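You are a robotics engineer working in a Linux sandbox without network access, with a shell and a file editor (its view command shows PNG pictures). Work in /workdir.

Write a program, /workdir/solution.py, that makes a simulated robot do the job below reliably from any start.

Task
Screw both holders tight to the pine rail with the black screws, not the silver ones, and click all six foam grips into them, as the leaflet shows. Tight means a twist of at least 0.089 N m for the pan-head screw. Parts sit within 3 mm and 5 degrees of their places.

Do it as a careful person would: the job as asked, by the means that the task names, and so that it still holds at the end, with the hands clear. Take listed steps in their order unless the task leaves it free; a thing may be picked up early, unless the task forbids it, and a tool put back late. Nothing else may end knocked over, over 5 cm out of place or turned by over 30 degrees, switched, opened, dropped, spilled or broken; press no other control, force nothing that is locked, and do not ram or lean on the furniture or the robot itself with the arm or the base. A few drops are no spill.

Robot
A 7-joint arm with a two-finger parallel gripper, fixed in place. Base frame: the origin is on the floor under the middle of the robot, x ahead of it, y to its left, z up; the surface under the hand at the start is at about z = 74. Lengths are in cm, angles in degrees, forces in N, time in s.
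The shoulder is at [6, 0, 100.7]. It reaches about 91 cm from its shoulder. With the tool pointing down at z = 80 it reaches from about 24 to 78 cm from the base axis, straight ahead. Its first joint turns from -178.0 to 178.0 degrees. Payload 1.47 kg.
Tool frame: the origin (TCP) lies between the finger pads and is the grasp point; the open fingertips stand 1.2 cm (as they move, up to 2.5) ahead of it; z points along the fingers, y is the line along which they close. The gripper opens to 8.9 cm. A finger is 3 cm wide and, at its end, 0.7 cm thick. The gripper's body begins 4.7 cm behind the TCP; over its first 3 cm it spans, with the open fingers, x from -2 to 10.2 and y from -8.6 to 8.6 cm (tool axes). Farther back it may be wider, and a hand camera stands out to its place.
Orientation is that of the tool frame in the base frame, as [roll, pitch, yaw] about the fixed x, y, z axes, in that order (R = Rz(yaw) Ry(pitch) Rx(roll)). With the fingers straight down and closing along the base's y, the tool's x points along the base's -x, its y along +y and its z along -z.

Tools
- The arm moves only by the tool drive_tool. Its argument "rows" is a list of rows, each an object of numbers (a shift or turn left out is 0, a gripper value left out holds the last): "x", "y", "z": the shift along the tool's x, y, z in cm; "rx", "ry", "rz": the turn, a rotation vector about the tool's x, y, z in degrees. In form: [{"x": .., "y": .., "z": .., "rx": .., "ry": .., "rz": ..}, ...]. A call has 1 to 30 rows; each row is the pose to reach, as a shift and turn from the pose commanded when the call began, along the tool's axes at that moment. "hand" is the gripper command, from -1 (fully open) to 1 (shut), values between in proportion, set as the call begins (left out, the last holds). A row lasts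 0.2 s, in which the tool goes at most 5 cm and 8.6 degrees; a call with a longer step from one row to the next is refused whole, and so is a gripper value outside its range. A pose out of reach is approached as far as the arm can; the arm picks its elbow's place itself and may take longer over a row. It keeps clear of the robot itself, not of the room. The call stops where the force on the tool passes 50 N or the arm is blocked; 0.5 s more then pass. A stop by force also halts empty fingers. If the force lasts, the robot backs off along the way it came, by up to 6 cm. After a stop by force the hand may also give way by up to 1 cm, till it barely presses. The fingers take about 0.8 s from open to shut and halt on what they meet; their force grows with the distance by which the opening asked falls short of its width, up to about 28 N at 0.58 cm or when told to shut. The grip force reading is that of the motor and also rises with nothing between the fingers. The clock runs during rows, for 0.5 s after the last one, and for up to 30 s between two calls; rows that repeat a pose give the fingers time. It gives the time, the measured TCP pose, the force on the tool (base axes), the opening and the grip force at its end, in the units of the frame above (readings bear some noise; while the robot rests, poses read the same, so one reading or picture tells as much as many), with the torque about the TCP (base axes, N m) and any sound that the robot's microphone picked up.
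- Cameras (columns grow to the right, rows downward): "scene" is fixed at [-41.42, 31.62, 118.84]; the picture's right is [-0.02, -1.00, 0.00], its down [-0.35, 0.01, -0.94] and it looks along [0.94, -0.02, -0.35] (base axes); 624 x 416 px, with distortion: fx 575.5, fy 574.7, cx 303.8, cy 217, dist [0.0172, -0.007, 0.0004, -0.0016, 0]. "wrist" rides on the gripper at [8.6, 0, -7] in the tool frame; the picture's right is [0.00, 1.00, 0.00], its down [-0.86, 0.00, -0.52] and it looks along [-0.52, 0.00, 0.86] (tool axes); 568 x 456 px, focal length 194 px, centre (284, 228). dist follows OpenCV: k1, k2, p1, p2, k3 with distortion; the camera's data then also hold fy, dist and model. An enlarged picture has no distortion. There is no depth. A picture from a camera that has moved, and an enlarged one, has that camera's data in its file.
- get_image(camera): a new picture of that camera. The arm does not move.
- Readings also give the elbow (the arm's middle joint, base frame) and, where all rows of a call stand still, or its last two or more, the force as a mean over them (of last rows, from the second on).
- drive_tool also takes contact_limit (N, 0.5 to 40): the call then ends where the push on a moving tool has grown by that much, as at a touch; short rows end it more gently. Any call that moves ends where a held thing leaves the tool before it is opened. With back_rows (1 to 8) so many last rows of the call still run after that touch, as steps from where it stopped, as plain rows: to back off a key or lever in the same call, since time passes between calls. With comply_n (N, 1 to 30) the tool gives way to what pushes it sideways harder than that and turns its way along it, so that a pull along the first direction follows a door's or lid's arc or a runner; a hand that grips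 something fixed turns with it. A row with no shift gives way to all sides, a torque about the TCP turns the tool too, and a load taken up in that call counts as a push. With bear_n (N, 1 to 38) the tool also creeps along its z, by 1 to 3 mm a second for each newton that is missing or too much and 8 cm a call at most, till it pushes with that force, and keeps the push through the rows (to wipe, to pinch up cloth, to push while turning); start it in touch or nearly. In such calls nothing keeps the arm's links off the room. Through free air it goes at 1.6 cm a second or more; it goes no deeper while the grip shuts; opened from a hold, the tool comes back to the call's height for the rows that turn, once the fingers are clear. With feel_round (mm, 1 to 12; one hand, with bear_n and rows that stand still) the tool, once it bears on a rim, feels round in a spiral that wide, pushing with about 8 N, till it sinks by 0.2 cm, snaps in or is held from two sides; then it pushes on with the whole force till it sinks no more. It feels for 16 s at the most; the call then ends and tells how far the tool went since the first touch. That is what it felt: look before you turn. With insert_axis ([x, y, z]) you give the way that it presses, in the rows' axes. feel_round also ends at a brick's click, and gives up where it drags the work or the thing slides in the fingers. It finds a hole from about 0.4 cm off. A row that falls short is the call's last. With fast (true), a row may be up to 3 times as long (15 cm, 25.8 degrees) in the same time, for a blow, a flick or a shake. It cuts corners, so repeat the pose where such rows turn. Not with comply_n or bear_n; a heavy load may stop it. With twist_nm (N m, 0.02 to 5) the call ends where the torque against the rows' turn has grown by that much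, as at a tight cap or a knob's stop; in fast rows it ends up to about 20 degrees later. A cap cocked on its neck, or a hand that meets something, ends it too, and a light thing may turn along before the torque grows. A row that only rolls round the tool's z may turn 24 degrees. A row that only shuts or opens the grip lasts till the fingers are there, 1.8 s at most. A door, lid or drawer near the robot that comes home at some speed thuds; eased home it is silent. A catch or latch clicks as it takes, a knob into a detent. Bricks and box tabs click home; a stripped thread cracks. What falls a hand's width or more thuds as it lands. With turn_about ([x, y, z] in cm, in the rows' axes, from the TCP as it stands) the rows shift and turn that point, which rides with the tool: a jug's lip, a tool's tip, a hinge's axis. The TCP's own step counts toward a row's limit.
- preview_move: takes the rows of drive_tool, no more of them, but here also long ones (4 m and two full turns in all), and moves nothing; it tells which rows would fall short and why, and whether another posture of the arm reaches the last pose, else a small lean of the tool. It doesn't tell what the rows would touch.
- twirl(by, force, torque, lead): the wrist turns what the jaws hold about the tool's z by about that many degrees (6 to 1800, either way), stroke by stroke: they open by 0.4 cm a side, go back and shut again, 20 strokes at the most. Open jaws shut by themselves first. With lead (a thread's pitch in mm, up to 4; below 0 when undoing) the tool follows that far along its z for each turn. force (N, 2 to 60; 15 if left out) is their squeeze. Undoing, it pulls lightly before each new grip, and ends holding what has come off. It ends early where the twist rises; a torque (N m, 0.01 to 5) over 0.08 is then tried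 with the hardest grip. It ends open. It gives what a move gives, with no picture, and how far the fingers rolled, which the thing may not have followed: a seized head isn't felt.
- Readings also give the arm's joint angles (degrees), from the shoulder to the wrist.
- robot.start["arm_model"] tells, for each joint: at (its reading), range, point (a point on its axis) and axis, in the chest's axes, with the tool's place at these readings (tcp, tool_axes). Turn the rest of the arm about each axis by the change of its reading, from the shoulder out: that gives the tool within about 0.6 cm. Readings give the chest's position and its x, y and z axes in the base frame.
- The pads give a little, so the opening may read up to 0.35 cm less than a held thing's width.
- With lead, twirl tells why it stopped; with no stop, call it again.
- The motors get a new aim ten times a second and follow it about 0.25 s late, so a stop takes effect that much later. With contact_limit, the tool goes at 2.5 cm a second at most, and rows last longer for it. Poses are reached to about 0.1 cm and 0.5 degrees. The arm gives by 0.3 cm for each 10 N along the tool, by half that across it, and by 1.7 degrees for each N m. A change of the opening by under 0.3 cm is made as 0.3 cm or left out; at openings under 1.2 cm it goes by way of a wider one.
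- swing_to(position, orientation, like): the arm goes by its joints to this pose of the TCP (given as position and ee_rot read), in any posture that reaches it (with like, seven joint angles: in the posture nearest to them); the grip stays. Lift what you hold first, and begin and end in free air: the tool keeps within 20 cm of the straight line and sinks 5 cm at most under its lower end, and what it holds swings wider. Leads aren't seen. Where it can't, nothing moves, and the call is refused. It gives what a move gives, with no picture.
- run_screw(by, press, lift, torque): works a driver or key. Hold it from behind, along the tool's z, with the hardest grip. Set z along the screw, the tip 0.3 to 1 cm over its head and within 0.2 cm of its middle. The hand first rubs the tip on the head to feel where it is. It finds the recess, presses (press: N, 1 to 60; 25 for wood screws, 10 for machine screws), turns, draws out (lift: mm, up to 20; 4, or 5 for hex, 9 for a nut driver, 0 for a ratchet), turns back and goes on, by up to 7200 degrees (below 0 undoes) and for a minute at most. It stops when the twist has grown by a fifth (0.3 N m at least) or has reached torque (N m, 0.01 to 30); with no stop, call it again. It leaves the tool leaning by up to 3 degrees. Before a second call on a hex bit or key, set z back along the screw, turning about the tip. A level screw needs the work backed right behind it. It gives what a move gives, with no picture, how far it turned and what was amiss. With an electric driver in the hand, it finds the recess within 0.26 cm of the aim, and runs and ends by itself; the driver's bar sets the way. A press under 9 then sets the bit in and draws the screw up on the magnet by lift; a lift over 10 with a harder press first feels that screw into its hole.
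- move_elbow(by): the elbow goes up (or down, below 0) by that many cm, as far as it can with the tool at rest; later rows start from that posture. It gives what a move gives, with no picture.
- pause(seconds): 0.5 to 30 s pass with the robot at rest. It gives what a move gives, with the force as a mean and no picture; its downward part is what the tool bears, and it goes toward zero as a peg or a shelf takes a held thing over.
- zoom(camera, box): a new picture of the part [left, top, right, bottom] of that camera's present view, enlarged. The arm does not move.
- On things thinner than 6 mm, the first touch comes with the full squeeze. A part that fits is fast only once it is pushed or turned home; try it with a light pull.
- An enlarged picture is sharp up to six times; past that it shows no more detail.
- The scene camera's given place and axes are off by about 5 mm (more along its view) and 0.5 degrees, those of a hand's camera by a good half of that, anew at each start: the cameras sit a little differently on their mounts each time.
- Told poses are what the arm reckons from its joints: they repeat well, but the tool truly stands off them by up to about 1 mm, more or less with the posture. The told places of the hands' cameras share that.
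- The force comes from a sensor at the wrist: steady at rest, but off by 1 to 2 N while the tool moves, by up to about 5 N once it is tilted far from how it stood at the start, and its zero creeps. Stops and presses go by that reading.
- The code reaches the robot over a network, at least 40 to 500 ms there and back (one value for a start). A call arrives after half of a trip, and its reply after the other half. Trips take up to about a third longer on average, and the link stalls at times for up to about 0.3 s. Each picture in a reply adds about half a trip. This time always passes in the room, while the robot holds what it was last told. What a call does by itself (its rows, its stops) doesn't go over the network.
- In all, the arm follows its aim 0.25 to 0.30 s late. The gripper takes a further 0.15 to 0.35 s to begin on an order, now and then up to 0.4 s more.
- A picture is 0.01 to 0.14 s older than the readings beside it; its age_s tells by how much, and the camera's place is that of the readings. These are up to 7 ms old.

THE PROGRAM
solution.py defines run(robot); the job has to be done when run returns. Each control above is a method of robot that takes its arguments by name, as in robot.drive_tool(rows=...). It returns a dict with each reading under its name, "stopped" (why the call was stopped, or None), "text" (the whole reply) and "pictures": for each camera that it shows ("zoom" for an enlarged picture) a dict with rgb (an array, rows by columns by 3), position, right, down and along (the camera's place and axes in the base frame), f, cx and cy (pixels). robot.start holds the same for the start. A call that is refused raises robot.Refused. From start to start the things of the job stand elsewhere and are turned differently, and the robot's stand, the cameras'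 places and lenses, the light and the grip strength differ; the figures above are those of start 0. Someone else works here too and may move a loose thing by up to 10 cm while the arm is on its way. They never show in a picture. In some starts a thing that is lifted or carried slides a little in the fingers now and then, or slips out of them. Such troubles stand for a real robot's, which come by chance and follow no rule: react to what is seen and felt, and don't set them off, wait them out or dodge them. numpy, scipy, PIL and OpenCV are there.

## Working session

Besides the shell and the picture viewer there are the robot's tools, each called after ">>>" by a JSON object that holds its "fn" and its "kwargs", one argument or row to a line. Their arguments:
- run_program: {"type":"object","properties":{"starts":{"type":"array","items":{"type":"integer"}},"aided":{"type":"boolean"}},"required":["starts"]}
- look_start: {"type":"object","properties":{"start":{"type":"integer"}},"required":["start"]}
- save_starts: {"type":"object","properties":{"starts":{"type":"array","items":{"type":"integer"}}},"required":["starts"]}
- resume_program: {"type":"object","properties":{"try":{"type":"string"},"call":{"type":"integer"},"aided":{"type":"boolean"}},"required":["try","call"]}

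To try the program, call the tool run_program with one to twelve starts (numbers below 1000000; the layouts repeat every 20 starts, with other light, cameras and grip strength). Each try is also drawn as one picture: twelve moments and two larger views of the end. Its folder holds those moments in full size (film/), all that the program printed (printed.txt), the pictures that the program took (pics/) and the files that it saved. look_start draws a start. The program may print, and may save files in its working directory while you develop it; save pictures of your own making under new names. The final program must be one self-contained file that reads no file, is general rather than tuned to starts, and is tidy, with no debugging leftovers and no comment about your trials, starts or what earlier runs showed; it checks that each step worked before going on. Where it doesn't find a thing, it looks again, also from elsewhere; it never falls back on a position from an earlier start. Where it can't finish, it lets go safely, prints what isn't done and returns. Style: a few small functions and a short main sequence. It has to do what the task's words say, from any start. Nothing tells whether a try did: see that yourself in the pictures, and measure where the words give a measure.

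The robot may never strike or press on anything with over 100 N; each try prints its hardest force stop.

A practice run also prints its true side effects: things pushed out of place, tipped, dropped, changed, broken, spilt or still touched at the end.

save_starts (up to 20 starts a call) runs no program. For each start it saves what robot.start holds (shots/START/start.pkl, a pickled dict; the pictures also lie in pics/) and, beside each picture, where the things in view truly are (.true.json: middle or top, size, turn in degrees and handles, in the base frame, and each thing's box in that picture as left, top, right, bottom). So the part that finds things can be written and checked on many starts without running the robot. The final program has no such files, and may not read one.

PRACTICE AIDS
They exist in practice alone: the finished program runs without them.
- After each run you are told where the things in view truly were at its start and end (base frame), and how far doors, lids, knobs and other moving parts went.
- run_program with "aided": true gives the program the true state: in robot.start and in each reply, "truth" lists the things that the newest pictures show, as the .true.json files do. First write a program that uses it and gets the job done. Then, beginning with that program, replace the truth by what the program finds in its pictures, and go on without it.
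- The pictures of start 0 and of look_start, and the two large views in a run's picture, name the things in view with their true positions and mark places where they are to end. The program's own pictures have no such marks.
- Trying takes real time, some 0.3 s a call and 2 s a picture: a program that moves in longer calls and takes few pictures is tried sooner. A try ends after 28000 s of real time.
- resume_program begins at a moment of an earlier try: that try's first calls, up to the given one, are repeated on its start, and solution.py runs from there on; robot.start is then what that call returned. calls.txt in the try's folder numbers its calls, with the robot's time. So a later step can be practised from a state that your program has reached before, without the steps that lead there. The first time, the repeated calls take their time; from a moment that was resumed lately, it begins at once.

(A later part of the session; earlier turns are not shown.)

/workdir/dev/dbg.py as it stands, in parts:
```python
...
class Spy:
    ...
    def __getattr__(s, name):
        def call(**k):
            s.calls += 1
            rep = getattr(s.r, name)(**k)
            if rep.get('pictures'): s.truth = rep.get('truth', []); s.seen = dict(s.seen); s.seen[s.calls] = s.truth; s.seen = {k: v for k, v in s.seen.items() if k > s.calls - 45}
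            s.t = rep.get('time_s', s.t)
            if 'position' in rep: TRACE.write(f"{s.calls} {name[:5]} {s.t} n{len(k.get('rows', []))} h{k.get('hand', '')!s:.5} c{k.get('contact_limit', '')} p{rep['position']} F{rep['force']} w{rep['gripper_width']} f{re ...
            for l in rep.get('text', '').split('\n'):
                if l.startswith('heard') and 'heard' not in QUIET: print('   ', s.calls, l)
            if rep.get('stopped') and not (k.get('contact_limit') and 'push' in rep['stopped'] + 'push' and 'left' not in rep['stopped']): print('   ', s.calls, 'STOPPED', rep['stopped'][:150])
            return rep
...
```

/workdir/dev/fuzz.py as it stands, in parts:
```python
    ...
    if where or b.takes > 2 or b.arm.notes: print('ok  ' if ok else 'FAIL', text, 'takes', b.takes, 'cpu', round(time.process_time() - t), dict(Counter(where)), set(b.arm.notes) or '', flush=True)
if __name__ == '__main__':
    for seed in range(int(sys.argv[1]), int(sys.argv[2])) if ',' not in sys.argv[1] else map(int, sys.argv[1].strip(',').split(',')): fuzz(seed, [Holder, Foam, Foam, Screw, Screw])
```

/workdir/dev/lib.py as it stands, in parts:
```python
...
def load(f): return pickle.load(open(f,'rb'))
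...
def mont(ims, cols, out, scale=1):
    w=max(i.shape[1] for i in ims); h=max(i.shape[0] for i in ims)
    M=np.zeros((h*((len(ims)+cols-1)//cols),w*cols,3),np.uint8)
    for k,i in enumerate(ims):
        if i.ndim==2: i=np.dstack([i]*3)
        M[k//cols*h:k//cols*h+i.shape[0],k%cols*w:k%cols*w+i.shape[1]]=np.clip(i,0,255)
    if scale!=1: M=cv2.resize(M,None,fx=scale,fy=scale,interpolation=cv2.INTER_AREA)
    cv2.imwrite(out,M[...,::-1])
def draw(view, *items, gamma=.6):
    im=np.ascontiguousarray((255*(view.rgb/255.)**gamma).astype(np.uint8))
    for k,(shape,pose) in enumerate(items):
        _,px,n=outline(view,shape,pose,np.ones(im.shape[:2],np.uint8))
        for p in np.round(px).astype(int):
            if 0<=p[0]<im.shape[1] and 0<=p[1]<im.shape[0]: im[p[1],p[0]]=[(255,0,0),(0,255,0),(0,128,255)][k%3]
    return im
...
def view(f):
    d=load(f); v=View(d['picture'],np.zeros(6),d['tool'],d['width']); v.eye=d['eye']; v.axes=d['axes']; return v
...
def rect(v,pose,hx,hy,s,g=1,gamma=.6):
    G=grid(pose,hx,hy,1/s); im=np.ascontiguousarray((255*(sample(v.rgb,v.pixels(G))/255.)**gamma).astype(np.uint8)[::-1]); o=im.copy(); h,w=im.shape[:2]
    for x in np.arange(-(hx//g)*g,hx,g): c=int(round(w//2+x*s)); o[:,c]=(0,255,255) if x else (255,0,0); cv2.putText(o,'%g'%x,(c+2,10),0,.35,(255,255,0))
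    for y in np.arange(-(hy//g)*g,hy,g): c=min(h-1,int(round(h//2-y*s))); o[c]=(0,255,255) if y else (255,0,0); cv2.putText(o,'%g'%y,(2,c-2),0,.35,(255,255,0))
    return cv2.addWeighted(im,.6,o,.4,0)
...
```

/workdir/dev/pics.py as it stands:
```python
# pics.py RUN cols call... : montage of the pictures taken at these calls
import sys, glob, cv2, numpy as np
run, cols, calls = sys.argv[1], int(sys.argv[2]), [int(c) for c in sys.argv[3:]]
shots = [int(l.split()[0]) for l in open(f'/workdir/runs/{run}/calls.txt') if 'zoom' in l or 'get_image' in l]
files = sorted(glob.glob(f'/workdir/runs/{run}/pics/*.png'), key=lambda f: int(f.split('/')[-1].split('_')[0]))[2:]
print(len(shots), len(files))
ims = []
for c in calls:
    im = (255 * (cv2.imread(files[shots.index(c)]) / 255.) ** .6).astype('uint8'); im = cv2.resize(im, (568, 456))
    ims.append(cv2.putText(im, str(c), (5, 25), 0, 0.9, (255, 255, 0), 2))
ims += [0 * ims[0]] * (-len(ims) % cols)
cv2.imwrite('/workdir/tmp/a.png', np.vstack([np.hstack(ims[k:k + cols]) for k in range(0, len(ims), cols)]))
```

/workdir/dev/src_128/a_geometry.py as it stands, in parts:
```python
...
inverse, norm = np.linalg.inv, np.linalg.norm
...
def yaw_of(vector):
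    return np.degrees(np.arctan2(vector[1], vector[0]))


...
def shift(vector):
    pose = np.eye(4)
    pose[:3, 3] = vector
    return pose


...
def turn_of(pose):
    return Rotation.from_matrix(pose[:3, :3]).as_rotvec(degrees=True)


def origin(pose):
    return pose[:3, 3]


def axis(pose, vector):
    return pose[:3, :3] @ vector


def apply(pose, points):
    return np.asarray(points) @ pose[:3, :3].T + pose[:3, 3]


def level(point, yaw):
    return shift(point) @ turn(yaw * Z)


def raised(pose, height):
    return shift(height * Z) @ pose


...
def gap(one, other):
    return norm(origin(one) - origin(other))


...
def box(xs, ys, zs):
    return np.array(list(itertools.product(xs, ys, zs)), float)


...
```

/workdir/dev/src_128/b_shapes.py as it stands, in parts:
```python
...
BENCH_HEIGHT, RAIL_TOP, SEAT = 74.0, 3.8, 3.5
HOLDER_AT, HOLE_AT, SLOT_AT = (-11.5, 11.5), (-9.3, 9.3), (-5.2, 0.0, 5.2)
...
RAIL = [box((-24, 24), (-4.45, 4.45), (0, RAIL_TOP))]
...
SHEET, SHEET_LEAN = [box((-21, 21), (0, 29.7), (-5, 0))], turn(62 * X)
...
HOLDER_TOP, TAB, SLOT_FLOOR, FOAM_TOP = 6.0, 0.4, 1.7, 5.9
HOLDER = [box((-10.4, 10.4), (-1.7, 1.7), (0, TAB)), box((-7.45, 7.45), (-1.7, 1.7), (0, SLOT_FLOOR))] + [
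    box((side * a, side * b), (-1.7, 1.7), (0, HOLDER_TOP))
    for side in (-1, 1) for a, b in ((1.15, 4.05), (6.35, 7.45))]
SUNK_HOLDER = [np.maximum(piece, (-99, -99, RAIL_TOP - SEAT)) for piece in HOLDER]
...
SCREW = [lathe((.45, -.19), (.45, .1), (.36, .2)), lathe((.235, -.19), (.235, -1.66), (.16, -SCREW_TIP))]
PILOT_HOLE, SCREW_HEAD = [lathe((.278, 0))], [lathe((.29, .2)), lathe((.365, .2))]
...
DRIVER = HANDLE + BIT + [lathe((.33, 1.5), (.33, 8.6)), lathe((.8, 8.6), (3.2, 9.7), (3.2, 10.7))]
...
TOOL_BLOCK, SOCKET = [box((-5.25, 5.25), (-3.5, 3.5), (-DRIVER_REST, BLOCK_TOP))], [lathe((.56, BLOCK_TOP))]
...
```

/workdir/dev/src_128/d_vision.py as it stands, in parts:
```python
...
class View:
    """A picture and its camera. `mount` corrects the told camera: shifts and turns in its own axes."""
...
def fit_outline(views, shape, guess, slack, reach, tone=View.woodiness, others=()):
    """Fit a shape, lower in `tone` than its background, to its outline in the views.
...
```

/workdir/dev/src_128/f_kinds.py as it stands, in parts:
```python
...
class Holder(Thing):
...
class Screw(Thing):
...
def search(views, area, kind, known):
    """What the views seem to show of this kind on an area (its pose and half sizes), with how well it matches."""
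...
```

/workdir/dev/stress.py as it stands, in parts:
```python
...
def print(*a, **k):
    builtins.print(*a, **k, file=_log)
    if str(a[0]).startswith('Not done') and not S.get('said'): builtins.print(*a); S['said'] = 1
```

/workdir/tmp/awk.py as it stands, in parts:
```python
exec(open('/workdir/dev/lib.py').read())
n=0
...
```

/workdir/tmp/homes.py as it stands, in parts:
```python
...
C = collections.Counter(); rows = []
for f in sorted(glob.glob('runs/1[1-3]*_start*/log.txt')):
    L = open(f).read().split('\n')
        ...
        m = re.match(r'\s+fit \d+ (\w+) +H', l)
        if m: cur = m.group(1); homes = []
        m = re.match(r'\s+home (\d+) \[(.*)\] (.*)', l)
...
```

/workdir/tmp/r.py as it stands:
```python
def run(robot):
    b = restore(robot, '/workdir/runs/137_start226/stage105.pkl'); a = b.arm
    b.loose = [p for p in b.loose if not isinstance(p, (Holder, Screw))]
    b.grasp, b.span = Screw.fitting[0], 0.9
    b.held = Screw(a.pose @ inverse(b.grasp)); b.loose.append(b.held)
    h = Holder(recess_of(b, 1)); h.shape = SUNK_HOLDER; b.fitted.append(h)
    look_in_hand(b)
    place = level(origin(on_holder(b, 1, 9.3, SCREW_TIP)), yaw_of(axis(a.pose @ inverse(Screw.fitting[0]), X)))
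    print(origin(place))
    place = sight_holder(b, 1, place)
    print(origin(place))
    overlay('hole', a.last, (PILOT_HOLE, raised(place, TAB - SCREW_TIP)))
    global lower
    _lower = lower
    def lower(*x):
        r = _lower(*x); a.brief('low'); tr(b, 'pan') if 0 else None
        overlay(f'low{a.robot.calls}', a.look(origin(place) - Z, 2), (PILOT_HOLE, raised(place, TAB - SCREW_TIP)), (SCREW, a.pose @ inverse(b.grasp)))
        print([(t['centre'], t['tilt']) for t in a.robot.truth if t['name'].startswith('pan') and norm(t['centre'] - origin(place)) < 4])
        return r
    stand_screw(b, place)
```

```bash
cd /workdir && cat dev/lib.py | head -40; grep -E "zoom" runs/136_start226/calls.txt | awk '$1>70 && $1<350 {printf "%s ", $1}'
```

```text
import sys, glob, pickle, time
for f in sorted(glob.glob('/workdir/src/*.py')): exec(compile(open(f).read(), f, 'exec'))
np.set_printoptions(precision=2, suppress=True, linewidth=170)
def load(f): return pickle.load(open(f,'rb'))
def oldview(f, mount=np.zeros(6)):
    d=load(f); T=np.eye(4); T[:3,:3]=d['R']; T[:3,3]=d['p']
    return View(d['pic'],np.array(mount),T,d['rep']['gripper_width'])
def mont(ims, cols, out, scale=1):
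    w=max(i.shape[1] for i in ims); h=max(i.shape[0] for i in ims)
    M=np.zeros((h*((len(ims)+cols-1)//cols),w*cols,3),np.uint8)
    for k,i in enumerate(ims):
        if i.ndim==2: i=np.dstack([i]*3)
        M[k//cols*h:k//cols*h+i.shape[0],k%cols*w:k%cols*w+i.shape[1]]=np.clip(i,0,255)
    if scale!=1: M=cv2.resize(M,None,fx=scale,fy=scale,interpolation=cv2.INTER_AREA)
    cv2.imwrite(out,M[...,::-1])
def draw(view, *items, gamma=.6):
    im=np.ascontiguousarray((255*(view.rgb/255.)**gamma).astype(np.uint8))
    for k,(shape,pose) in enumerate(items):
        _,px,n=outline(view,shape,pose,np.ones(im.shape[:2],np.uint8))
        for p in np.round(px).astype(int):
            if 0<=p[0]<im.shape[1] and 0<=p[1]<im.shape[0]: im[p[1],p[0]]=[(255,0,0),(0,255,0),(0,128,255)][k%3]
    return im
M1=np.array([-0.098, 0.058, 0.422, 0.371, -0.016, 0.299])
def view(f):
    d=load(f); v=View(d['picture'],np.zeros(6),d['tool'],d['width']); v.eye=d['eye']; v.axes=d['axes']; return v
def truths(s):
    T=list(load(f'/workdir/surv/{s}/truth.pkl').values())
    tr=[t for t in T if t['name']=='rack top rail'][0]
    R=level([*tr['centre'][:2],74],tr['yaw'])
    if axis(R,Y)@origin(R)<0: R=R@turn(180*Z)
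    return R,T
def rect(v,pose,hx,hy,s,g=1,gamma=.6):
    G=grid(pose,hx,hy,1/s); im=np.ascontiguousarray((255*(sample(v.rgb,v.pixels(G))/255.)**gamma).astype(np.uint8)[::-1]); o=im.copy(); h,w=im.shape[:2]
    for x in np.arange(-(hx//g)*g,hx,g): c=int(round(w//2+x*s)); o[:,c]=(0,255,255) if x else (255,0,0); cv2.putText(o,'%g'%x,(c+2,10),0,.35,(255,255,0))
    for y in np.arange(-(hy//g)*g,hy,g): c=min(h-1,int(round(h//2-y*s))); o[c]=(0,255,255) if y else (255,0,0); cv2.putText(o,'%g'%y,(2,c-2),0,.35,(255,255,0))
    return cv2.addWeighted(im,.6,o,.4,0)
SCORES=[]
import types
def DEBUG(*a): pass
def bench_of(file, start, viewfile=None):
72 73 75 76 80 82 85 93 94 104 106 108 111 114 123 124 135 137 140 145 148 164 169 172 184 188 191 199 200 211 218 220 224 240 245 249 258 259 272 278 282 286 299 303 307 314 315 325 331 336 340 348 349 
```

```bash
cd /workdir && cat > tmp/o226.py <<'E'
exec(open('/workdir/dev/lib.py').read())
import json
run = '136_start226'
shots = [int(l.split()[0]) for l in open(f'/workdir/runs/{run}/calls.txt') if 'zoom' in l or 'get_image' in l]
files = sorted(glob.glob(f'/workdir/runs/{run}/pics/*.png'), key=lambda f: int(f.split('/')[-1].split('_')[0]))[2:]
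S = load('runs/137_start226/stage105.pkl'); rail = S['d']['rail']; mount = S['mount']
ref = load('runs/138_start226/v.pkl')
def cam(p):
    T = np.eye(4); T[:3, :3] = np.array([p['right'], p['down'], p['along']]).T; T[:3, 3] = p['position']; return T
CT = np.linalg.inv(cam(ref['picture'])) @ ref['tool']
def V(c, width):
    f = files[shots.index(c)]; p = {k: np.array(v) for k, v in json.load(open(f[:-3] + 'json')).items()}; p['f'] = float(p['f'])
    p['rgb'] = cv2.imread(f)[..., ::-1].copy()
    return View(p, mount, cam(p) @ CT, width)
if __name__ == '__main__':
    rec = rail @ shift((11.5, 0, SEAT))
    vs = [V(145, 4.4), V(148, 4.4)]
    pose, share = fit_outline(vs, HOLDER, rec, np.array(Holder.set_down), 1)
    print(share, origin(inverse(rec) @ pose), turn_of(inverse(rec) @ pose))
    ims = [draw(v, (HOLDER, pose)) for v in vs]
    pose = level([*pose[:2, 3], rec[2, 3]], yaw_of(axis(pose, X)))
    for c in (315, 349):
        v = V(c, .87)
        new, share = fit_outline([v], SUNK_HOLDER, pose, np.array(Holder.seated), .5, others=[(SUNK_HOLDER, rail @ shift((-11.5, 0, SEAT))), (SCREW, v.tool @ inverse(Screw.fitting[0]))])
        ims.append(draw(v, (SUNK_HOLDER, pose), (SUNK_HOLDER, new), (PILOT_HOLE, new @ shift((9.3 * (-1) ** (c == 315), 0, TAB)))))
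        pose = new
        print(c, share, origin(inverse(rec) @ pose), turn_of(inverse(rec) @ pose), apply(pose, (9.3, 0, 0)))
    mont(ims, 2, 'tmp/a.png', 1.5)
E
python tmp/o226.py
```

```text
Traceback (most recent call last):
  File "/workdir/tmp/o226.py", line 18, in <module>
    pose, share = fit_outline(vs, HOLDER, rec, np.array(Holder.set_down), 1)
                  ~~~~~~~~~~~^^^^^^^^^^^^^^^^^^^^^^^^^^^^^^^^^^^^^^^^^^^^^^^
  File "/workdir/src/d_vision.py", line 169, in fit_outline
    points, pixels, normals = outline(view, shape, posed(change), clear)
                              ~~~~~~~^^^^^^^^^^^^^^^^^^^^^^^^^^^^^^^^^^^
  File "/workdir/src/d_vision.py", line 117, in outline
    keep = sample(clear & ~view.mask(shape, pose), [pixels + 2.5 * normals])[0] & sample(clear, [pixels])[0] > 0
           ~~~~~~^^^^^^^^^^^^^^^^^^^^^^^^^^^^^^^^^^^^^^^^^^^^^^^^^^^^^^^^^^^
  File "/workdir/src/d_vision.py", line 71, in sample
    return cv2.remap(image, np.float32(pixels), None, cv2.INTER_LINEAR)
           ~~~~~~~~~^^^^^^^^^^^^^^^^^^^^^^^^^^^^^^^^^^^^^^^^^^^^^^^^^^^
cv2.error: OpenCV(4.12.0) /io/opencv/modules/imgproc/src/imgwarp.cpp:1713: error: (-215:Assertion failed) dst.cols < SHRT_MAX && dst.rows < SHRT_MAX && src.cols < SHRT_MAX && src.rows < SHRT_MAX in function 'remap'
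```

View /workdir/tmp/a.png

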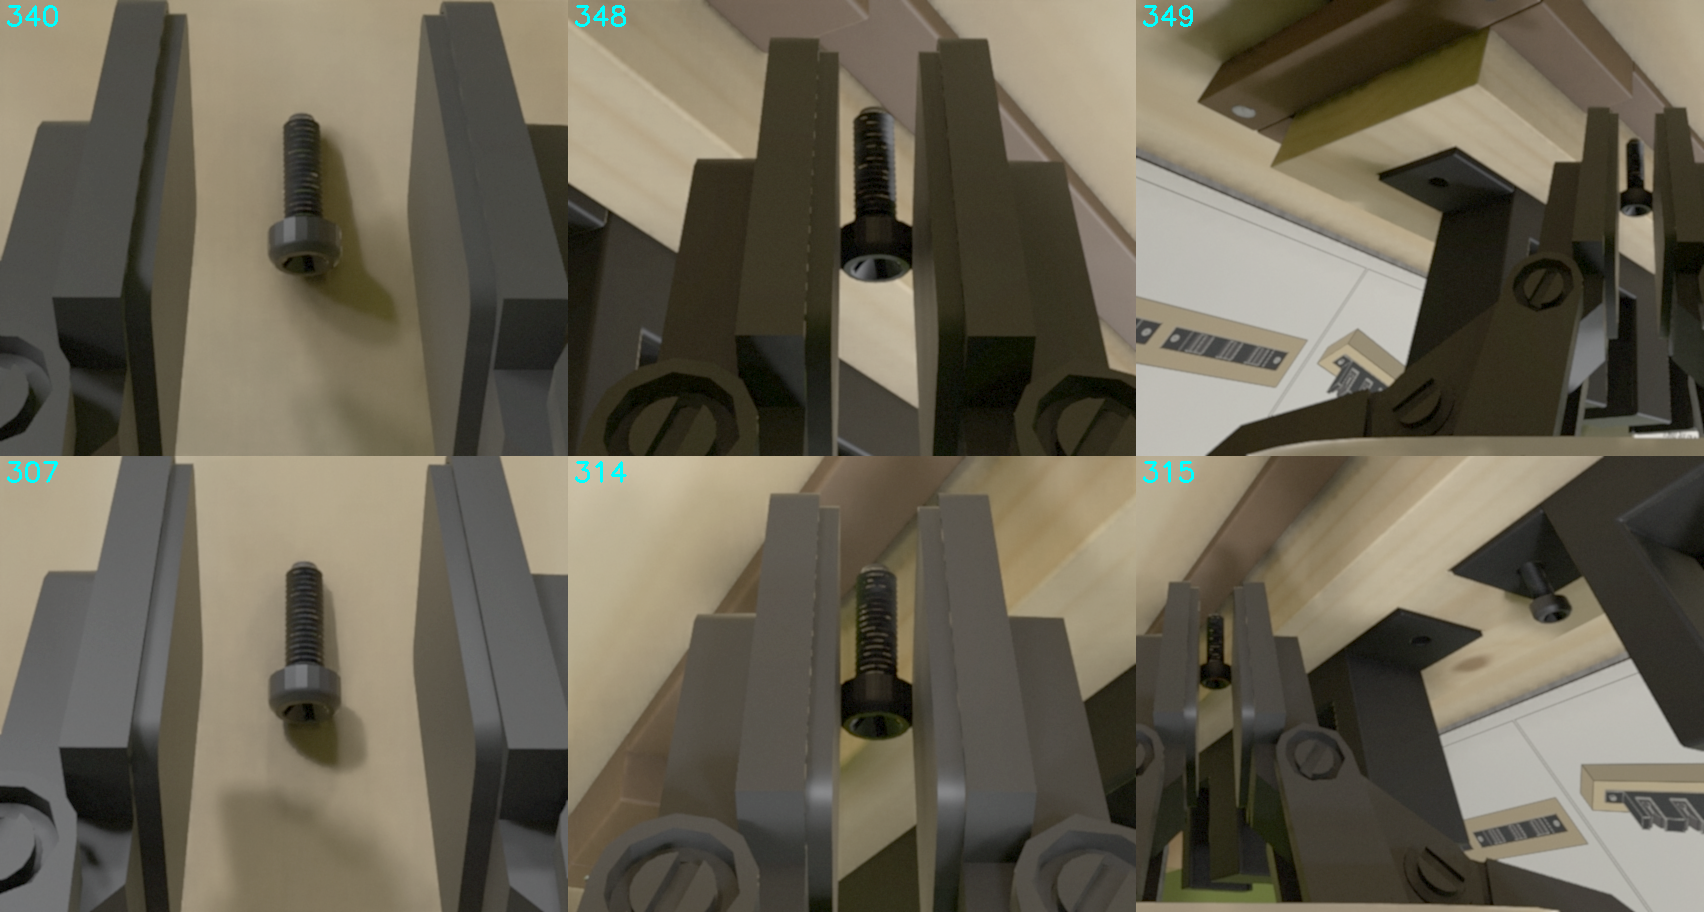

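```bash
cd /workdir && sed -i 's/V(145, 4.4), V(148, 4.4)/V(135, 4.4), V(137, 4.4)/' tmp/o226.py && python tmp/o226.py
```

```text
0.949667616334283 [ 0.04  0.01 -0.04] [-0.09  0.08 -0.01]
315 0.9264705882352942 [-0.02  0.03  0.  ] [ 0.    0.   -0.01] [67.28 13.46 77.45]
349 0.8641304347826086 [ 0.07 -0.13  0.  ] [ 0.    0.   -0.04] [67.22 13.29 77.45]
```

```bash
cd /workdir && cat > tmp/cnt.py <<'E'
import glob, re
for d in sorted(glob.glob('runs/127_*') + glob.glob('runs/136_*')):
    L = [l.split() for l in open(d + '/calls.txt')]
    s = ''.join(l[3][0] for l in L)
    out = [(m.start() + 2, len(m.group(1))) for m in re.finditer(r'dzz(d{6,})', s)]
    print(d[5:], out[:9])
E
python tmp/cnt.py; grep -h -B3 -A14 "home 7" runs/1[23]*/log.txt | grep -v scores | cut -c1-140 | head -70
```

```text
127_start207 [(92, 16), (129, 12), (165, 11), (198, 10), (257, 9), (308, 9), (346, 18), (370, 18), (394, 18)]
127_start209 [(166, 7), (198, 8), (250, 8), (362, 9), (392, 8), (449, 16), (489, 17), (512, 18), (536, 18)]
127_start210 [(92, 8), (124, 12), (268, 8), (299, 14), (358, 8), (406, 9), (437, 17), (460, 24), (490, 16)]
127_start211 [(119, 8), (151, 15), (185, 9), (214, 8), (268, 8), (314, 10), (348, 18), (372, 17), (395, 17)]
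127_start213 [(98, 23), (146, 8), (181, 8), (232, 8), (285, 20), (383, 9), (419, 29), (454, 19), (479, 18)]
127_start214 [(160, 11), (196, 7), (248, 9), (279, 9), (338, 10), (393, 9), (428, 18), (452, 18), (476, 17)]
127_start216 [(101, 8), (131, 8), (183, 13), (217, 8), (273, 10), (326, 9), (359, 16), (381, 19), (440, 15)]
127_start217 [(154, 7), (187, 7), (243, 8), (373, 8), (428, 8), (540, 8), (573, 18), (597, 22), (625, 18)]
127_start218 [(156, 47), (230, 7), (263, 9), (295, 9), (349, 8), (402, 8), (435, 22), (463, 23), (492, 19)]
127_start219 [(95, 7), (131, 8), (191, 9), (249, 20), (314, 29), (417, 12), (471, 10), (505, 18), (529, 17)]
127_start220 [(152, 31), (207, 23), (272, 8), (326, 9), (382, 9), (436, 10), (471, 17), (494, 16), (516, 17)]
127_start221 [(88, 23), (137, 7), (191, 9), (246, 8), (300, 8), (352, 10), (386, 21), (413, 18), (437, 17)]
136_start222 [(119, 7), (153, 7), (204, 12), (240, 13), (301, 30), (376, 10), (408, 18), (432, 18), (456, 19)]
136_start223 [(91, 7), (123, 8), (153, 12), (211, 8), (265, 9), (320, 10), (354, 18), (378, 18), (402, 17)]
136_start224 [(90, 11), (123, 7), (156, 11), (188, 8), (243, 8), (351, 13), (391, 18), (415, 19), (440, 18)]
136_start225 [(89, 7), (120, 15), (159, 21), (227, 8), (282, 9), (340, 22), (438, 8), (472, 18), (496, 22)]
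136_start226 [(93, 7), (123, 8), (199, 10), (258, 12), (314, 9), (348, 32)]
136_start228 [(189, 11), (223, 8), (257, 11), (290, 9), (346, 13), (402, 10), (440, 19), (465, 19), (490, 21)]
136_start232 [(103, 11), (137, 67), (248, 9), (305, 8), (359, 15), (420, 9), (454, 21), (481, 20), (507, 18)]
136_start233 [(154, 7), (185, 7), (279, 9), (332, 8), (388, 8), (443, 8), (477, 23), (506, 19), (531, 19)]
136_start235 [(91, 8), (126, 8), (177, 8), (229, 8), (257, 8), (307, 16), (345, 19), (370, 17), (393, 17)]
136_start241 [(97, 7), (132, 7), (187, 10), (278, 8), (332, 9), (386, 12), (423, 18), (447, 20), (473, 18)]
136_start248 [(181, 7), (212, 8), (245, 8), (275, 9), (380, 16), (438, 9), (472, 20), (498, 19), (523, 18)]
136_start250 [(96, 51), (223, 67), (339, 9), (372, 13), (481, 8), (529, 9), (559, 17), (582, 19), (607, 18)]
  home 4 [0.11 0.13] 1.21
  home 5 [-0.08 -0.02] 1.15
  home 6 [ 0.18 -0.17] 1.22
  home 7 [-0.08  0.27] 1.37
  home 8 [-0.14 -0.19] 1.25
  home 9 [0.27 0.11] 1.36
  home 10 [-0.26  0.09] 1.33
  home 11 [ 0.09 -0.35] 1.34
  home 12 [0.11 0.25] 1.36
  home 13 [-0.26 -0.21] 1.34
  home 14 [ 0.41 -0.03] 1.35
  home 15 [-0.26  0.37] 1.35
Trouble: the foam grip does not sink into its place.
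--
  home 4 [0.02 0.05] 0.28
  home 5 [-0.08 -0.02] 0.32
  home 6 [0.06 0.01] 0.28
  home 7 [-0.1   0.09] 0.53
  home 8 [-0.02 -0.  ] 0.28
  home 9 [0.13 0.03] 0.24
  home 10 [-0.03  0.  ] 0.26
  home 11 [ 0.09 -0.06] 0.58
  home 12 [-0.01  0.13] 0.45
  home 13 [-0.17 -0.09] 0.37
  home 14 [ 0.15 -0.03] 0.27
  home 15 [-0.08  0.17] 0.44
Trouble: the holder does not sink into its place.
--
  home 4 [0.07 0.07] 0.27
  home 5 [-0.07 -0.04] 0.21
  home 6 [ 0.1  -0.05] 0.26
  home 7 [-0.02  0.1 ] 0.27
  home 8 [-0.17 -0.11] 0.2
  home 9 [0.05 0.1 ] 0.27
  home 10 [-0.11  0.1 ] 0.25
  home 11 [ 0.02 -0.05] -0.03
  fit 206 holder 2 0.93 [-0.08  0.02  0.06] [ 0.  0. -0.] err [0.09 0.03 0.  ] tilt 0 yaw -0
  seated [ 0.08  0.1  -0.04 -0.02] [0.09 0.03 0.03]
STAGE seat_holder 1 call 206 time 268.7 cpu 11
  fit 212 screw 2 0.83 [-0.26 -0.04 -1.25] [169.  -0. -27.] err [ 0.03 -0.    0.08] tilt 81 yaw 54
  take screw -1.6 0 False 0.9 2.5 [-0. -0. -1.]
  fit 215 screw 1 0.86 [-0.   -0.01 -0.01] [-0. -0.  0.] err [ 0.01 -0.02  0.08] tilt 81 yaw 54
  lowered -0.07
  fit 233 screw 2 0.78 [-0.02 -0.03 -0.06] [-1. -0. -0.] err [0.04 0.   0.09] tilt 81 yaw 60
  fit 238 screw 1 0.95 [ 0.   -0.01  0.03] [-0.  0.  0.] err [ 0.07 -0.01  0.09] tilt 81 yaw 60
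  lowered 0.01
--
  home 4 [-0.08 -0.25] 1.27
  home 5 [0.26 0.  ] 1.28
  home 6 [-0.19  0.18] 1.25
  home 7 [ 0.09 -0.28] 1.25
  home 8 [0.12 0.28] 1.25
  home 9 [-0.38 -0.05] 0.93
  home 10 [ 0.28 -0.12] 1.26
  home 11 [-0.18  0.26] 1.23
  home 12 [-0.11 -0.36] 1.22
  home 13 [0.33 0.23] 1.24
  home 14 [-0.35  0.03] -0.13
  entry [-0.13  0.07 -0.19] 2.81 28.1
  top -0.1
  pressing 0 0.0 [-0.16 -0.25  0.93] [0.04 0.11 0.01]
  pressing 1 -0.02 [-0.48 -0.5   3.92] [0.01 0.12 0.01]
    952 heard: snap
  pressing 2 -0.1 [-0.83  0.12  6.35] [-0.05  0.18  0.  ]
  foam err [0.01 0.01 0.11] tilt 0 yaw 0
--
  home 4 [-0.07 -0.03] 0.45
  home 5 [0.04 0.03] 0.47
  home 6 [-0.12  0.11] 0.76
  home 7 [-0.02 -0.01] 0.44
```

```bash
cd /workdir && cat > tmp/aim.py <<'E'
exec(open('/workdir/dev/lib.py').read())
import re
rows = []
for f in sorted(glob.glob('runs/1[0-3]*_start*/log.txt')):
    L = open(f).read().split('\n')
    for i, l in enumerate(L[:-3]):
        m = re.match(r'\s+fit (\d+) screw +H.*err \[(.*)\] tilt (\d+)', l); n = re.match(r'\s+fit (\d+) holder 1 (\S+).*err \[(.*)\]', L[i + 1])
        if not (m and n): continue
        try: _, _, ps, st = load(f[:-7] + f'pose{int(m.group(1)):04d}.pkl')
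        except FileNotFoundError: continue
        rail = st['d']['rail']; es, eh = np.array(m.group(2).split(), float), np.array(n.group(3).split(), float)
        F = level((0, 0, 0), yaw_of(axis(inverse(rail) @ ps, X)))
        k = 0
        while L[i + 2 + k].startswith('  home'): k += 1
        if not k: continue
        last = np.array(re.search(r'\[(.*)\]', L[i + 1 + k]).group(1).split(), float)
        low = next((float(x.split()[1]) for x in L[i::-1] if x.startswith('  lowered')), 0)
        rows.append((f[5:-8], int(n.group(1)), round(origin(inverse(rail) @ ps)[0]), k, axis(inverse(F), es), axis(inverse(F), eh), last, low, int(m.group(3)), round(yaw_of(axis(F, X)))))
pickle.dump(rows, open('tmp/aim.pkl', 'wb'))
print(len(rows))
for x in sorted(set(r[2] for r in rows)):
    R = [r for r in rows if r[2] == x]
    es, eh = np.array([r[4] for r in R]), np.array([r[5] for r in R])
    print(x, len(R), 'yaw', np.mean([r[9] for r in R]).round(), 'screw', es.mean(0), es.std(0), 'holder', eh.mean(0), eh.std(0), 'aim', (eh - es).mean(0), (eh - es).std(0))
for r in rows:
    if r[3] > 2: print(*r[:4], 'aim err', r[5] - r[4], 'found at', r[6], 'low', r[7], 'tilt', r[8], r[9])
E
python tmp/aim.py
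```

```text
229
-21 58 yaw 0.0 screw [-0.02  0.    0.01] [0.07 0.04 0.06] holder [-0.07 -0.08 -0.03] [0.07 0.05 0.03] aim [-0.05 -0.09 -0.04] [0.07 0.05 0.05]
-2 56 yaw 162.0 screw [-0.01 -0.    0.02] [0.08 0.04 0.05] holder [-0.06  0.01 -0.03] [0.07 0.06 0.03] aim [-0.05  0.02 -0.05] [0.08 0.05 0.04]
2 59 yaw 20.0 screw [0.   0.   0.02] [0.08 0.05 0.06] holder [-0.05 -0.04 -0.03] [0.07 0.07 0.04] aim [-0.05 -0.04 -0.05] [0.08 0.05 0.05]
21 56 yaw 124.0 screw [-0.02  0.    0.01] [0.06 0.04 0.06] holder [-0.06  0.02 -0.03] [0.08 0.06 0.03] aim [-0.04  0.02 -0.04] [0.09 0.06 0.05]
110_start67 205 -21 3 aim err [ 0.01 -0.11 -0.02] found at [ 0.03 -0.06] low 0.03 tilt 0 0
116_start79 355 21 5 aim err [ 0.15  0.05 -0.13] found at [ 0.   -0.07] low -0.16 tilt 1 162
116_start83 401 21 4 aim err [-0.04  0.02  0.03] found at [ 0.05 -0.13] low -0.0 tilt 4 174
116_start86 246 -21 3 aim err [-0.08 -0.11 -0.06] found at [ 0.02 -0.04] low 0.09 tilt 1 0
121_start91 227 -21 4 aim err [-0.13 -0.11  0.02] found at [-0.08  0.13] low 0.05 tilt 3 0
121_start93 212 -21 3 aim err [-0.04 -0.09 -0.03] found at [ 0.05 -0.  ] low 0.06 tilt 2 0
132_start124 158 -21 4 aim err [-0.2  -0.13 -0.07] found at [0.   0.08] low 0.0 tilt 1 0
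132_start126 348 -2 3 aim err [ 0.02 -0.07 -0.06] found at [-0.09  0.07] low 0.03 tilt 2 162
132_start131 299 -21 4 aim err [-0.05 -0.2   0.02] found at [0.   0.09] low 0.12 tilt 0 0
134_start141 328 -21 3 aim err [-0.03 -0.05  0.01] found at [ 0.15 -0.05] low 0.06 tilt 1 0
134_start145 467 2 4 aim err [-0.13 -0.03 -0.02] found at [0.01 0.11] low 0.15 tilt 1 18
134_start149 475 -2 3 aim err [ 0.03 -0.04 -0.11] found at [-0.09 -0.06] low -0.05 tilt 0 162
134_start149 536 2 9 aim err [ 0.06 -0.02 -0.14] found at [0.04 0.08] low 0.01 tilt 1 18
134_start149 795 21 4 aim err [ 0.05 -0.06 -0.18] found at [ 0.02 -0.08] low 0.01 tilt 2 162
```

```bash
cd /workdir && grep -A16 "fit 535 screw H" runs/134_start149/log.txt | cut -c1-130;  grep -A9 "fit 794 screw H" runs/134_start149/log.txt | cut -c1-130; cat >> tmp/homes.py <<'E'
print('----')
A = np.array([h[2] for r in rows for h in r[2]])
print(np.histogram(A, np.arange(-.25, .9, .05)))
for r in rows:
    if len(r[2]) > 3: print(r[0], r[1], [h[2] for h in r[2]])
E
sed -i "s/cur = m.group(1); homes = \[\]/cur = m.group(1); homes = []/; s/runs\/1\[1-3\]\*/runs\/1[0-3]*/" tmp/homes.py; python tmp/homes.py | sed -n '/----/,$p'
```

```text
  fit 535 screw H 0.82 [-0.   -0.02  0.06] [-1. -0. -0.] err [-0.04 -0.03 -0.  ] tilt 1 yaw 63
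  fit 536 holder 1 0.67 [-0.02  0.14  0.  ] [ 0.  0. -0.] err [ 0.02 -0.03 -0.14] tilt 5 yaw -0
  home 0 [-0.05 -0.04] 0.75
  home 1 [-0.07  0.1 ] 0.76
  home 2 [0.03 0.03] 0.74
  home 3 [0.04 0.11] 0.73
  home 4 [-0.11 -0.08] 0.73
  home 5 [0.15 0.01] 0.76
  home 6 [-0.15  0.18] 0.74
  home 7 [-0.02 -0.03] 0.76
  home 8 [0.04 0.08] 0.15
  bed 0 81.06 [-0.08  0.36  0.05]
  bed 1 81.06 [-2.69 -1.    2.26]
  bed 2 81.05 [-0.88 -0.62  2.35]
  head0570 [ 0.26 -0.04] 0.43
STAGE start_screw 1 -9.3 call 570 time 788.7 cpu 51
  fit 578 screw 2 0.8 [-0.25  0.16 -1.38] [-170.    0.   27.] err [-0.04 -0.03  0.04] tilt 81 yaw -8
  fit 794 screw H 0.79 [-0.01 -0.01  0.  ] [-2.  0.  0.] err [ 0.02 -0.    0.04] tilt 2 yaw -4
  fit 795 holder 1 0.75 [-0.11 -0.1   0.  ] [0. 0. 0.] err [-0.01  0.07 -0.14] tilt 5 yaw -0
  home 0 [-0.03 -0.03] 0.75
  home 1 [ 0.16 -0.03] 0.78
  home 2 [-0.06  0.01] 0.75
  home 3 [ 0.02 -0.08] 0.11
  bed 0 81.01 [-0.62 -0.79 -0.5 ]
  bed 1 81.01 [-0.96 -0.89  2.01]
  bed 2 81.01 [-0.67 -0.44  2.77]
  head0814 [-0.04  0.18] 0.32
----
(array([ 2,  0,  3,  3, 16, 35, 38,  9, 14,  7,  1,  5,  0,  2,  4,  7,  9,
        0,  0,  6,  7,  2]), array([-2.50000000e-01, -2.00000000e-01, -1.50000000e-01, -1.00000000e-01,
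       -5.00000000e-02, -5.55111512e-17,  5.00000000e-02,  1.00000000e-01,
        1.50000000e-01,  2.00000000e-01,  2.50000000e-01,  3.00000000e-01,
        3.50000000e-01,  4.00000000e-01,  4.50000000e-01,  5.00000000e-01,
        5.50000000e-01,  6.00000000e-01,  6.50000000e-01,  7.00000000e-01,
        7.50000000e-01,  8.00000000e-01,  8.50000000e-01]))
runs/132_start124/log.txt ['0', '-9.3'] [0.59, 0.57, 0.55, 0.16]
runs/132_start131/log.txt ['0', '-9.3'] [0.52, 0.52, 0.5, -0.03]
runs/134_start145/log.txt ['1', '-9.3'] [0.49, 0.56, 0.53, 0.02]
runs/134_start146/log.txt ['1', '-9.3'] [0.32, 0.33, 0.3, 0.82, 0.49, 0.8, 0.41, 0.72, 0.74, 0.2]
runs/134_start149/log.txt ['1', '-9.3'] [0.75, 0.76, 0.74, 0.73, 0.73, 0.76, 0.74, 0.76, 0.15]
runs/134_start149/log.txt ['1', '9.3'] [0.75, 0.78, 0.75, 0.11]
```

```bash
cd /workdir && nproc && cat > tmp/aim2.py <<'E'
exec(open('/workdir/dev/lib.py').read())
from multiprocessing import Pool
rows = load('tmp/aim.pkl')
def gapped(d, e=None): return SUNK_HOLDER + [box((-10.4 - d, 10.4 + d), (-1.7 - (e or d), 1.7 + (e or d)), (0.3,))]
def wide(d): return [np.vstack([SUNK_HOLDER[0], gapped(d)[-1]])] + SUNK_HOLDER[1:]
VAR = dict(base=(SUNK_HOLDER, Holder.seated), w05=(wide(.05), Holder.seated), w10=(wide(.1), Holder.seated), w15=(wide(.15), Holder.seated),
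           full=(HOLDER, Holder.seated), w10z=(wide(.1), (.15, .15, .05, 0, 0, .1)), w10y=(wide(.1), (.15, .15, 0, 0, 0, 0)))
def one(r):
    d = f'runs/{r[0]}/'
    _, before, after, st = load(d + f'pose{r[1]:04d}.pkl'); v = view(d + f'fit{r[1]:04d}_0.pkl')
    ps = v.tool @ inverse(st['d']['grasp']); F = level((0, 0, 0), yaw_of(axis(ps, X)))
    others = [(p.get('shape', globals()[n].shape), p['pose']) for n, p in st['loose'] + st['fitted'] if gap(p['pose'], before) > .6] + [(SCREW, ps), (SHEET, st['d']['leaflet']), (TOOL_BLOCK, st['d']['stand'])]
    x = 9.3 * np.sign(origin(inverse(before) @ ps)[0])
    out = []
    for shape, slack in VAR.values():
        p, share = fit_outline([v], shape, before, np.array(slack), .5, others=others)
        out.append([*(r[5] - r[4] + axis(inverse(F), apply(p, x * X) - apply(after, x * X))), share])
    return out
A = np.array(Pool(4).map(one, rows)); xs = np.array([r[2] for r in rows])
for k, name in enumerate(VAR):
    print(name.ljust(6), *[f'{x}: {A[xs == x, k, :2].mean(0)} {A[xs == x, k, :2].std(0)}' for x in sorted(set(xs))], A[:, k, 3].mean().round(3), np.percentile(norm(A[:, k, :2], axis=1), (50, 90, 98)).round(3))
E
time python tmp/aim2.py
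```

```text
2
base   -21: [-0.05 -0.09] [0.07 0.05] -2: [-0.05  0.02] [0.08 0.05] 2: [-0.05 -0.04] [0.08 0.05] 21: [-0.04  0.02] [0.09 0.06] 0.892 [0.09 0.18 0.24]
w05    -21: [ 0.   -0.05] [0.07 0.05] -2: [ 0.01 -0.01] [0.08 0.05] 2: [ 0.   -0.02] [0.08 0.05] 21: [0.01 0.01] [0.09 0.06] 0.889 [0.09 0.14 0.18]
w10    -21: [0.07 0.01] [0.06 0.04] -2: [ 0.07 -0.04] [0.08 0.05] 2: [0.07 0.01] [0.08 0.05] 21: [ 0.07 -0.02] [0.09 0.05] 0.823 [0.1  0.18 0.22]
w15    -21: [0.12 0.06] [0.06 0.04] -2: [ 0.14 -0.08] [0.08 0.05] 2: [0.14 0.05] [0.08 0.05] 21: [ 0.14 -0.05] [0.09 0.06] 0.926 [0.16 0.26 0.3 ]
full   -21: [0.28 0.12] [0.08 0.05] -2: [ 0.39 -0.19] [0.08 0.05] 2: [0.39 0.16] [0.08 0.05] 21: [ 0.36 -0.15] [0.12 0.07] 0.839 [0.38 0.53 0.59]
w10z   -21: [ 0.04 -0.01] [0.06 0.04] -2: [ 0.05 -0.03] [0.07 0.05] 2: [0.06 0.01] [0.08 0.05] 21: [ 0.04 -0.01] [0.08 0.05] 0.83 [0.09 0.16 0.19]
w10y   -21: [0.07 0.01] [0.06 0.05] -2: [ 0.07 -0.04] [0.08 0.05] 2: [0.07 0.01] [0.08 0.05] 21: [ 0.07 -0.02] [0.09 0.05] 0.819 [0.09 0.18 0.21]
real	0m15.507s
user	0m28.230s
sys	0m2.208s
```

```bash
cd /workdir && cat > tmp/aim3.py <<'E'
exec(open('/workdir/dev/lib.py').read())
import re
rows = load('tmp/aim.pkl'); P = []
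for r in rows:
    L = open(f'runs/{r[0]}/log.txt').read().split('\n'); i = next(k for k, l in enumerate(L) if l.startswith(f'  fit {r[1]} holder'))
    if 'tilt 0' not in L[i]: continue
    for l in L[i + 1:i + 1 + r[3]]:
        m = re.match(r'\s+home (\d+) \[(.*)\] (.*)', l); P.append([*((r[5] - r[4])[:2] + np.array(m.group(2).split(), float)), float(m.group(3)), int(m.group(1)), *np.array(m.group(2).split(), float)])
P = np.array(P); d = norm(P[:, :2], axis=1)
for a, b in zip(np.arange(0, .3, .04), np.arange(.04, .34, .04)):
    s = (d >= a) & (d < b); print(round(a, 2), s.sum(), 'in', (P[s, 2] < .16).sum(), 'part', ((P[s, 2] >= .16) & (P[s, 2] < .4)).sum(), 'tab', (P[s, 2] >= .4).sum())
f = P[:, 3] == 0; print('first landing', P[f, 4:].mean(0), P[f, 4:].std(0))
print(P[P[:, 2] > .4][:, :3])
E
python tmp/aim3.py
```

```text
0.0 25 in 22 part 3 tab 0
0.04 67 in 55 part 11 tab 1
0.08 74 in 66 part 6 tab 2
0.12 51 in 44 part 5 tab 2
0.16 34 in 23 part 1 tab 10
0.2 14 in 7 part 2 tab 5
0.24 8 in 3 part 0 tab 5
0.28 3 in 1 part 0 tab 2
first landing [ 0. -0.] [0.05 0.04]
[[-0.01 -0.19  0.57]
 [-0.08 -0.15  0.56]
 [-0.15 -0.19  0.56]
 [-0.29  0.18  0.49]
 [-0.21 -0.03  0.49]
 [ 0.33  0.05  0.75]
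 [ 0.18 -0.12  0.76]
 [-0.    0.07  0.47]
 [-0.21  0.04  0.48]
 [-0.18 -0.15  0.57]
 [-0.11 -0.11  0.47]
 [-0.18 -0.11  0.54]
 [-0.19 -0.17  0.56]
 [-0.1  -0.17  0.55]
 [-0.16 -0.12  0.54]
 [-0.25 -0.19  0.59]
 [-0.29 -0.07  0.57]
 [-0.13 -0.14  0.55]
 [-0.12 -0.07  0.54]
 [-0.06  0.15  0.55]
 [-0.1  -0.24  0.52]
 [-0.1  -0.26  0.52]
 [-0.03 -0.26  0.5 ]
 [-0.16  0.05  0.44]
 [-0.31 -0.11  0.54]
 [-0.1  -0.04  0.48]
 [-0.13  0.02  0.49]
 [-0.19  0.01  0.56]
 [-0.15 -0.07  0.53]
 [ 0.09 -0.01  0.58]]
```

```bash
cd /workdir && cp -r src dev/src_136 && cat dev/ed.py && sed -n 1,103p src/a_geometry.py | grep -A8 -E "def (box|prism)" && sed -n '/^def bench_of/,$p' dev/lib.py; grep -E "zoom" runs/136_start226/calls.txt | awk '$1>380 && $1<470 {printf "%s ", $1}'; python dev/pics.py 136_start226 2 384 388 414 417
```

```text
def sub(f, *pairs):
    f = '/workdir/' + f; s = open(f).read()
    for a, b in zip(pairs[::2], pairs[1::2]):
        assert a in s, (f, a)
        s = s.replace(a, b)
    open(f, 'w').write(s)
def cut(f, start, end, new):
    f = '/workdir/' + f; s = open(f).read(); a = s.index(start); b = s.index(end, a + 1) if end else len(s)
    open(f, 'w').write(s[:a] + new + s[b:])
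def box(xs, ys, zs):
    return np.array(list(itertools.product(xs, ys, zs)), float)


def prism(outline, ys):
    return np.array([(x, y, z) for x, z in outline for y in ys], float)


def lathe(*rings):
    return np.array([radius * heading(a) + z * Z for radius, z in rings for a in range(0, 360, 20)])


def bench_of(file, start, viewfile=None):
    s = load(file); s = s[3] if isinstance(s, tuple) else s
    st = dict(load(f'/workdir/shots/{start % 20}/start.pkl')); st.update(s['st'])
    b = Bench(Arm(types.SimpleNamespace(start=st, Refused=KeyboardInterrupt))); b.arm.mount = s['mount']; vars(b).update(s['d'])
    for k in ('loose', 'fitted'):
        for n, v in s[k]:
            p = globals()[n](v['pose']); vars(p).update(v); getattr(b, k).append(p)
    b.held = None if s['held'] is None else b.loose[s['held']]
    if viewfile:
        v = view(viewfile); b.arm.pose, b.arm.width = v.tool, v.width; b.arm.joints = b.arm.chain.posture(v.tool)
    return b
384 385 388 389 393 397 402 405 408 412 414 415 417 418 420 423 429 430 432 433 437 441 445 448 451 456 458 459 461 462 465 469 261 261
```

```bash
cd /workdir && cat > tmp/l226.py <<'E'
__name__ = 'x'
exec(open('/workdir/tmp/o226.py').read())
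calls = (384, 388, 393, 397, 402, 405, 408, 412, 414, 417)
vs = [V(c, 0.1) for c in calls]
known = [(SUNK_HOLDER, rail @ shift((x, 0, SEAT))) for x in HOLDER_AT] + [(DRIVER + TOOL_BLOCK, S['d']['stand'])]
for p, s in search(vs, (raised(rail, 1.7), 26.2, 6.5), Screw, known + [(RAIL, rail)]): print(origin(inverse(rail) @ p.pose), s)
for p, s in search(vs, (raised(rail, 1.7), 28, 8.5), Screw, known + [(RAIL, rail)]): print('wide', origin(inverse(rail) @ p.pose), s)
mont([rect(vs[k], rail @ shift((24, 0, 1.7)), 6, 8, 30, 4) for k in (0, 1, 8, 9)], 4, 'tmp/a.png')
E
python tmp/l226.py
```

```text
[25.67  1.67  2.17] 0.71649295
[-17.53   5.5    2.17] 0.43173274
[24.88 -0.02  2.17] 0.4075704
[24.87 -1.78  2.17] 0.3155946
[-17.53  -5.5    2.17] 0.29453814
wide [25.67  1.67  2.17] 0.7074369
wide [-17.53   5.5    2.17] 0.4577641
wide [25.    0.1   2.17] 0.45358986
wide [24.87 -1.78  2.17] 0.35334805
wide [18.98  5.25  2.17] 0.30507112
wide [-17.53  -5.5    2.17] 0.30116776
wide [13.6   5.25  2.17] 0.27290532
wide [25.27 -5.45  2.17] 0.27063116
wide [9.73 5.25 2.17] 0.26179218
wide [16.22  5.25  2.17] 0.25851446
```

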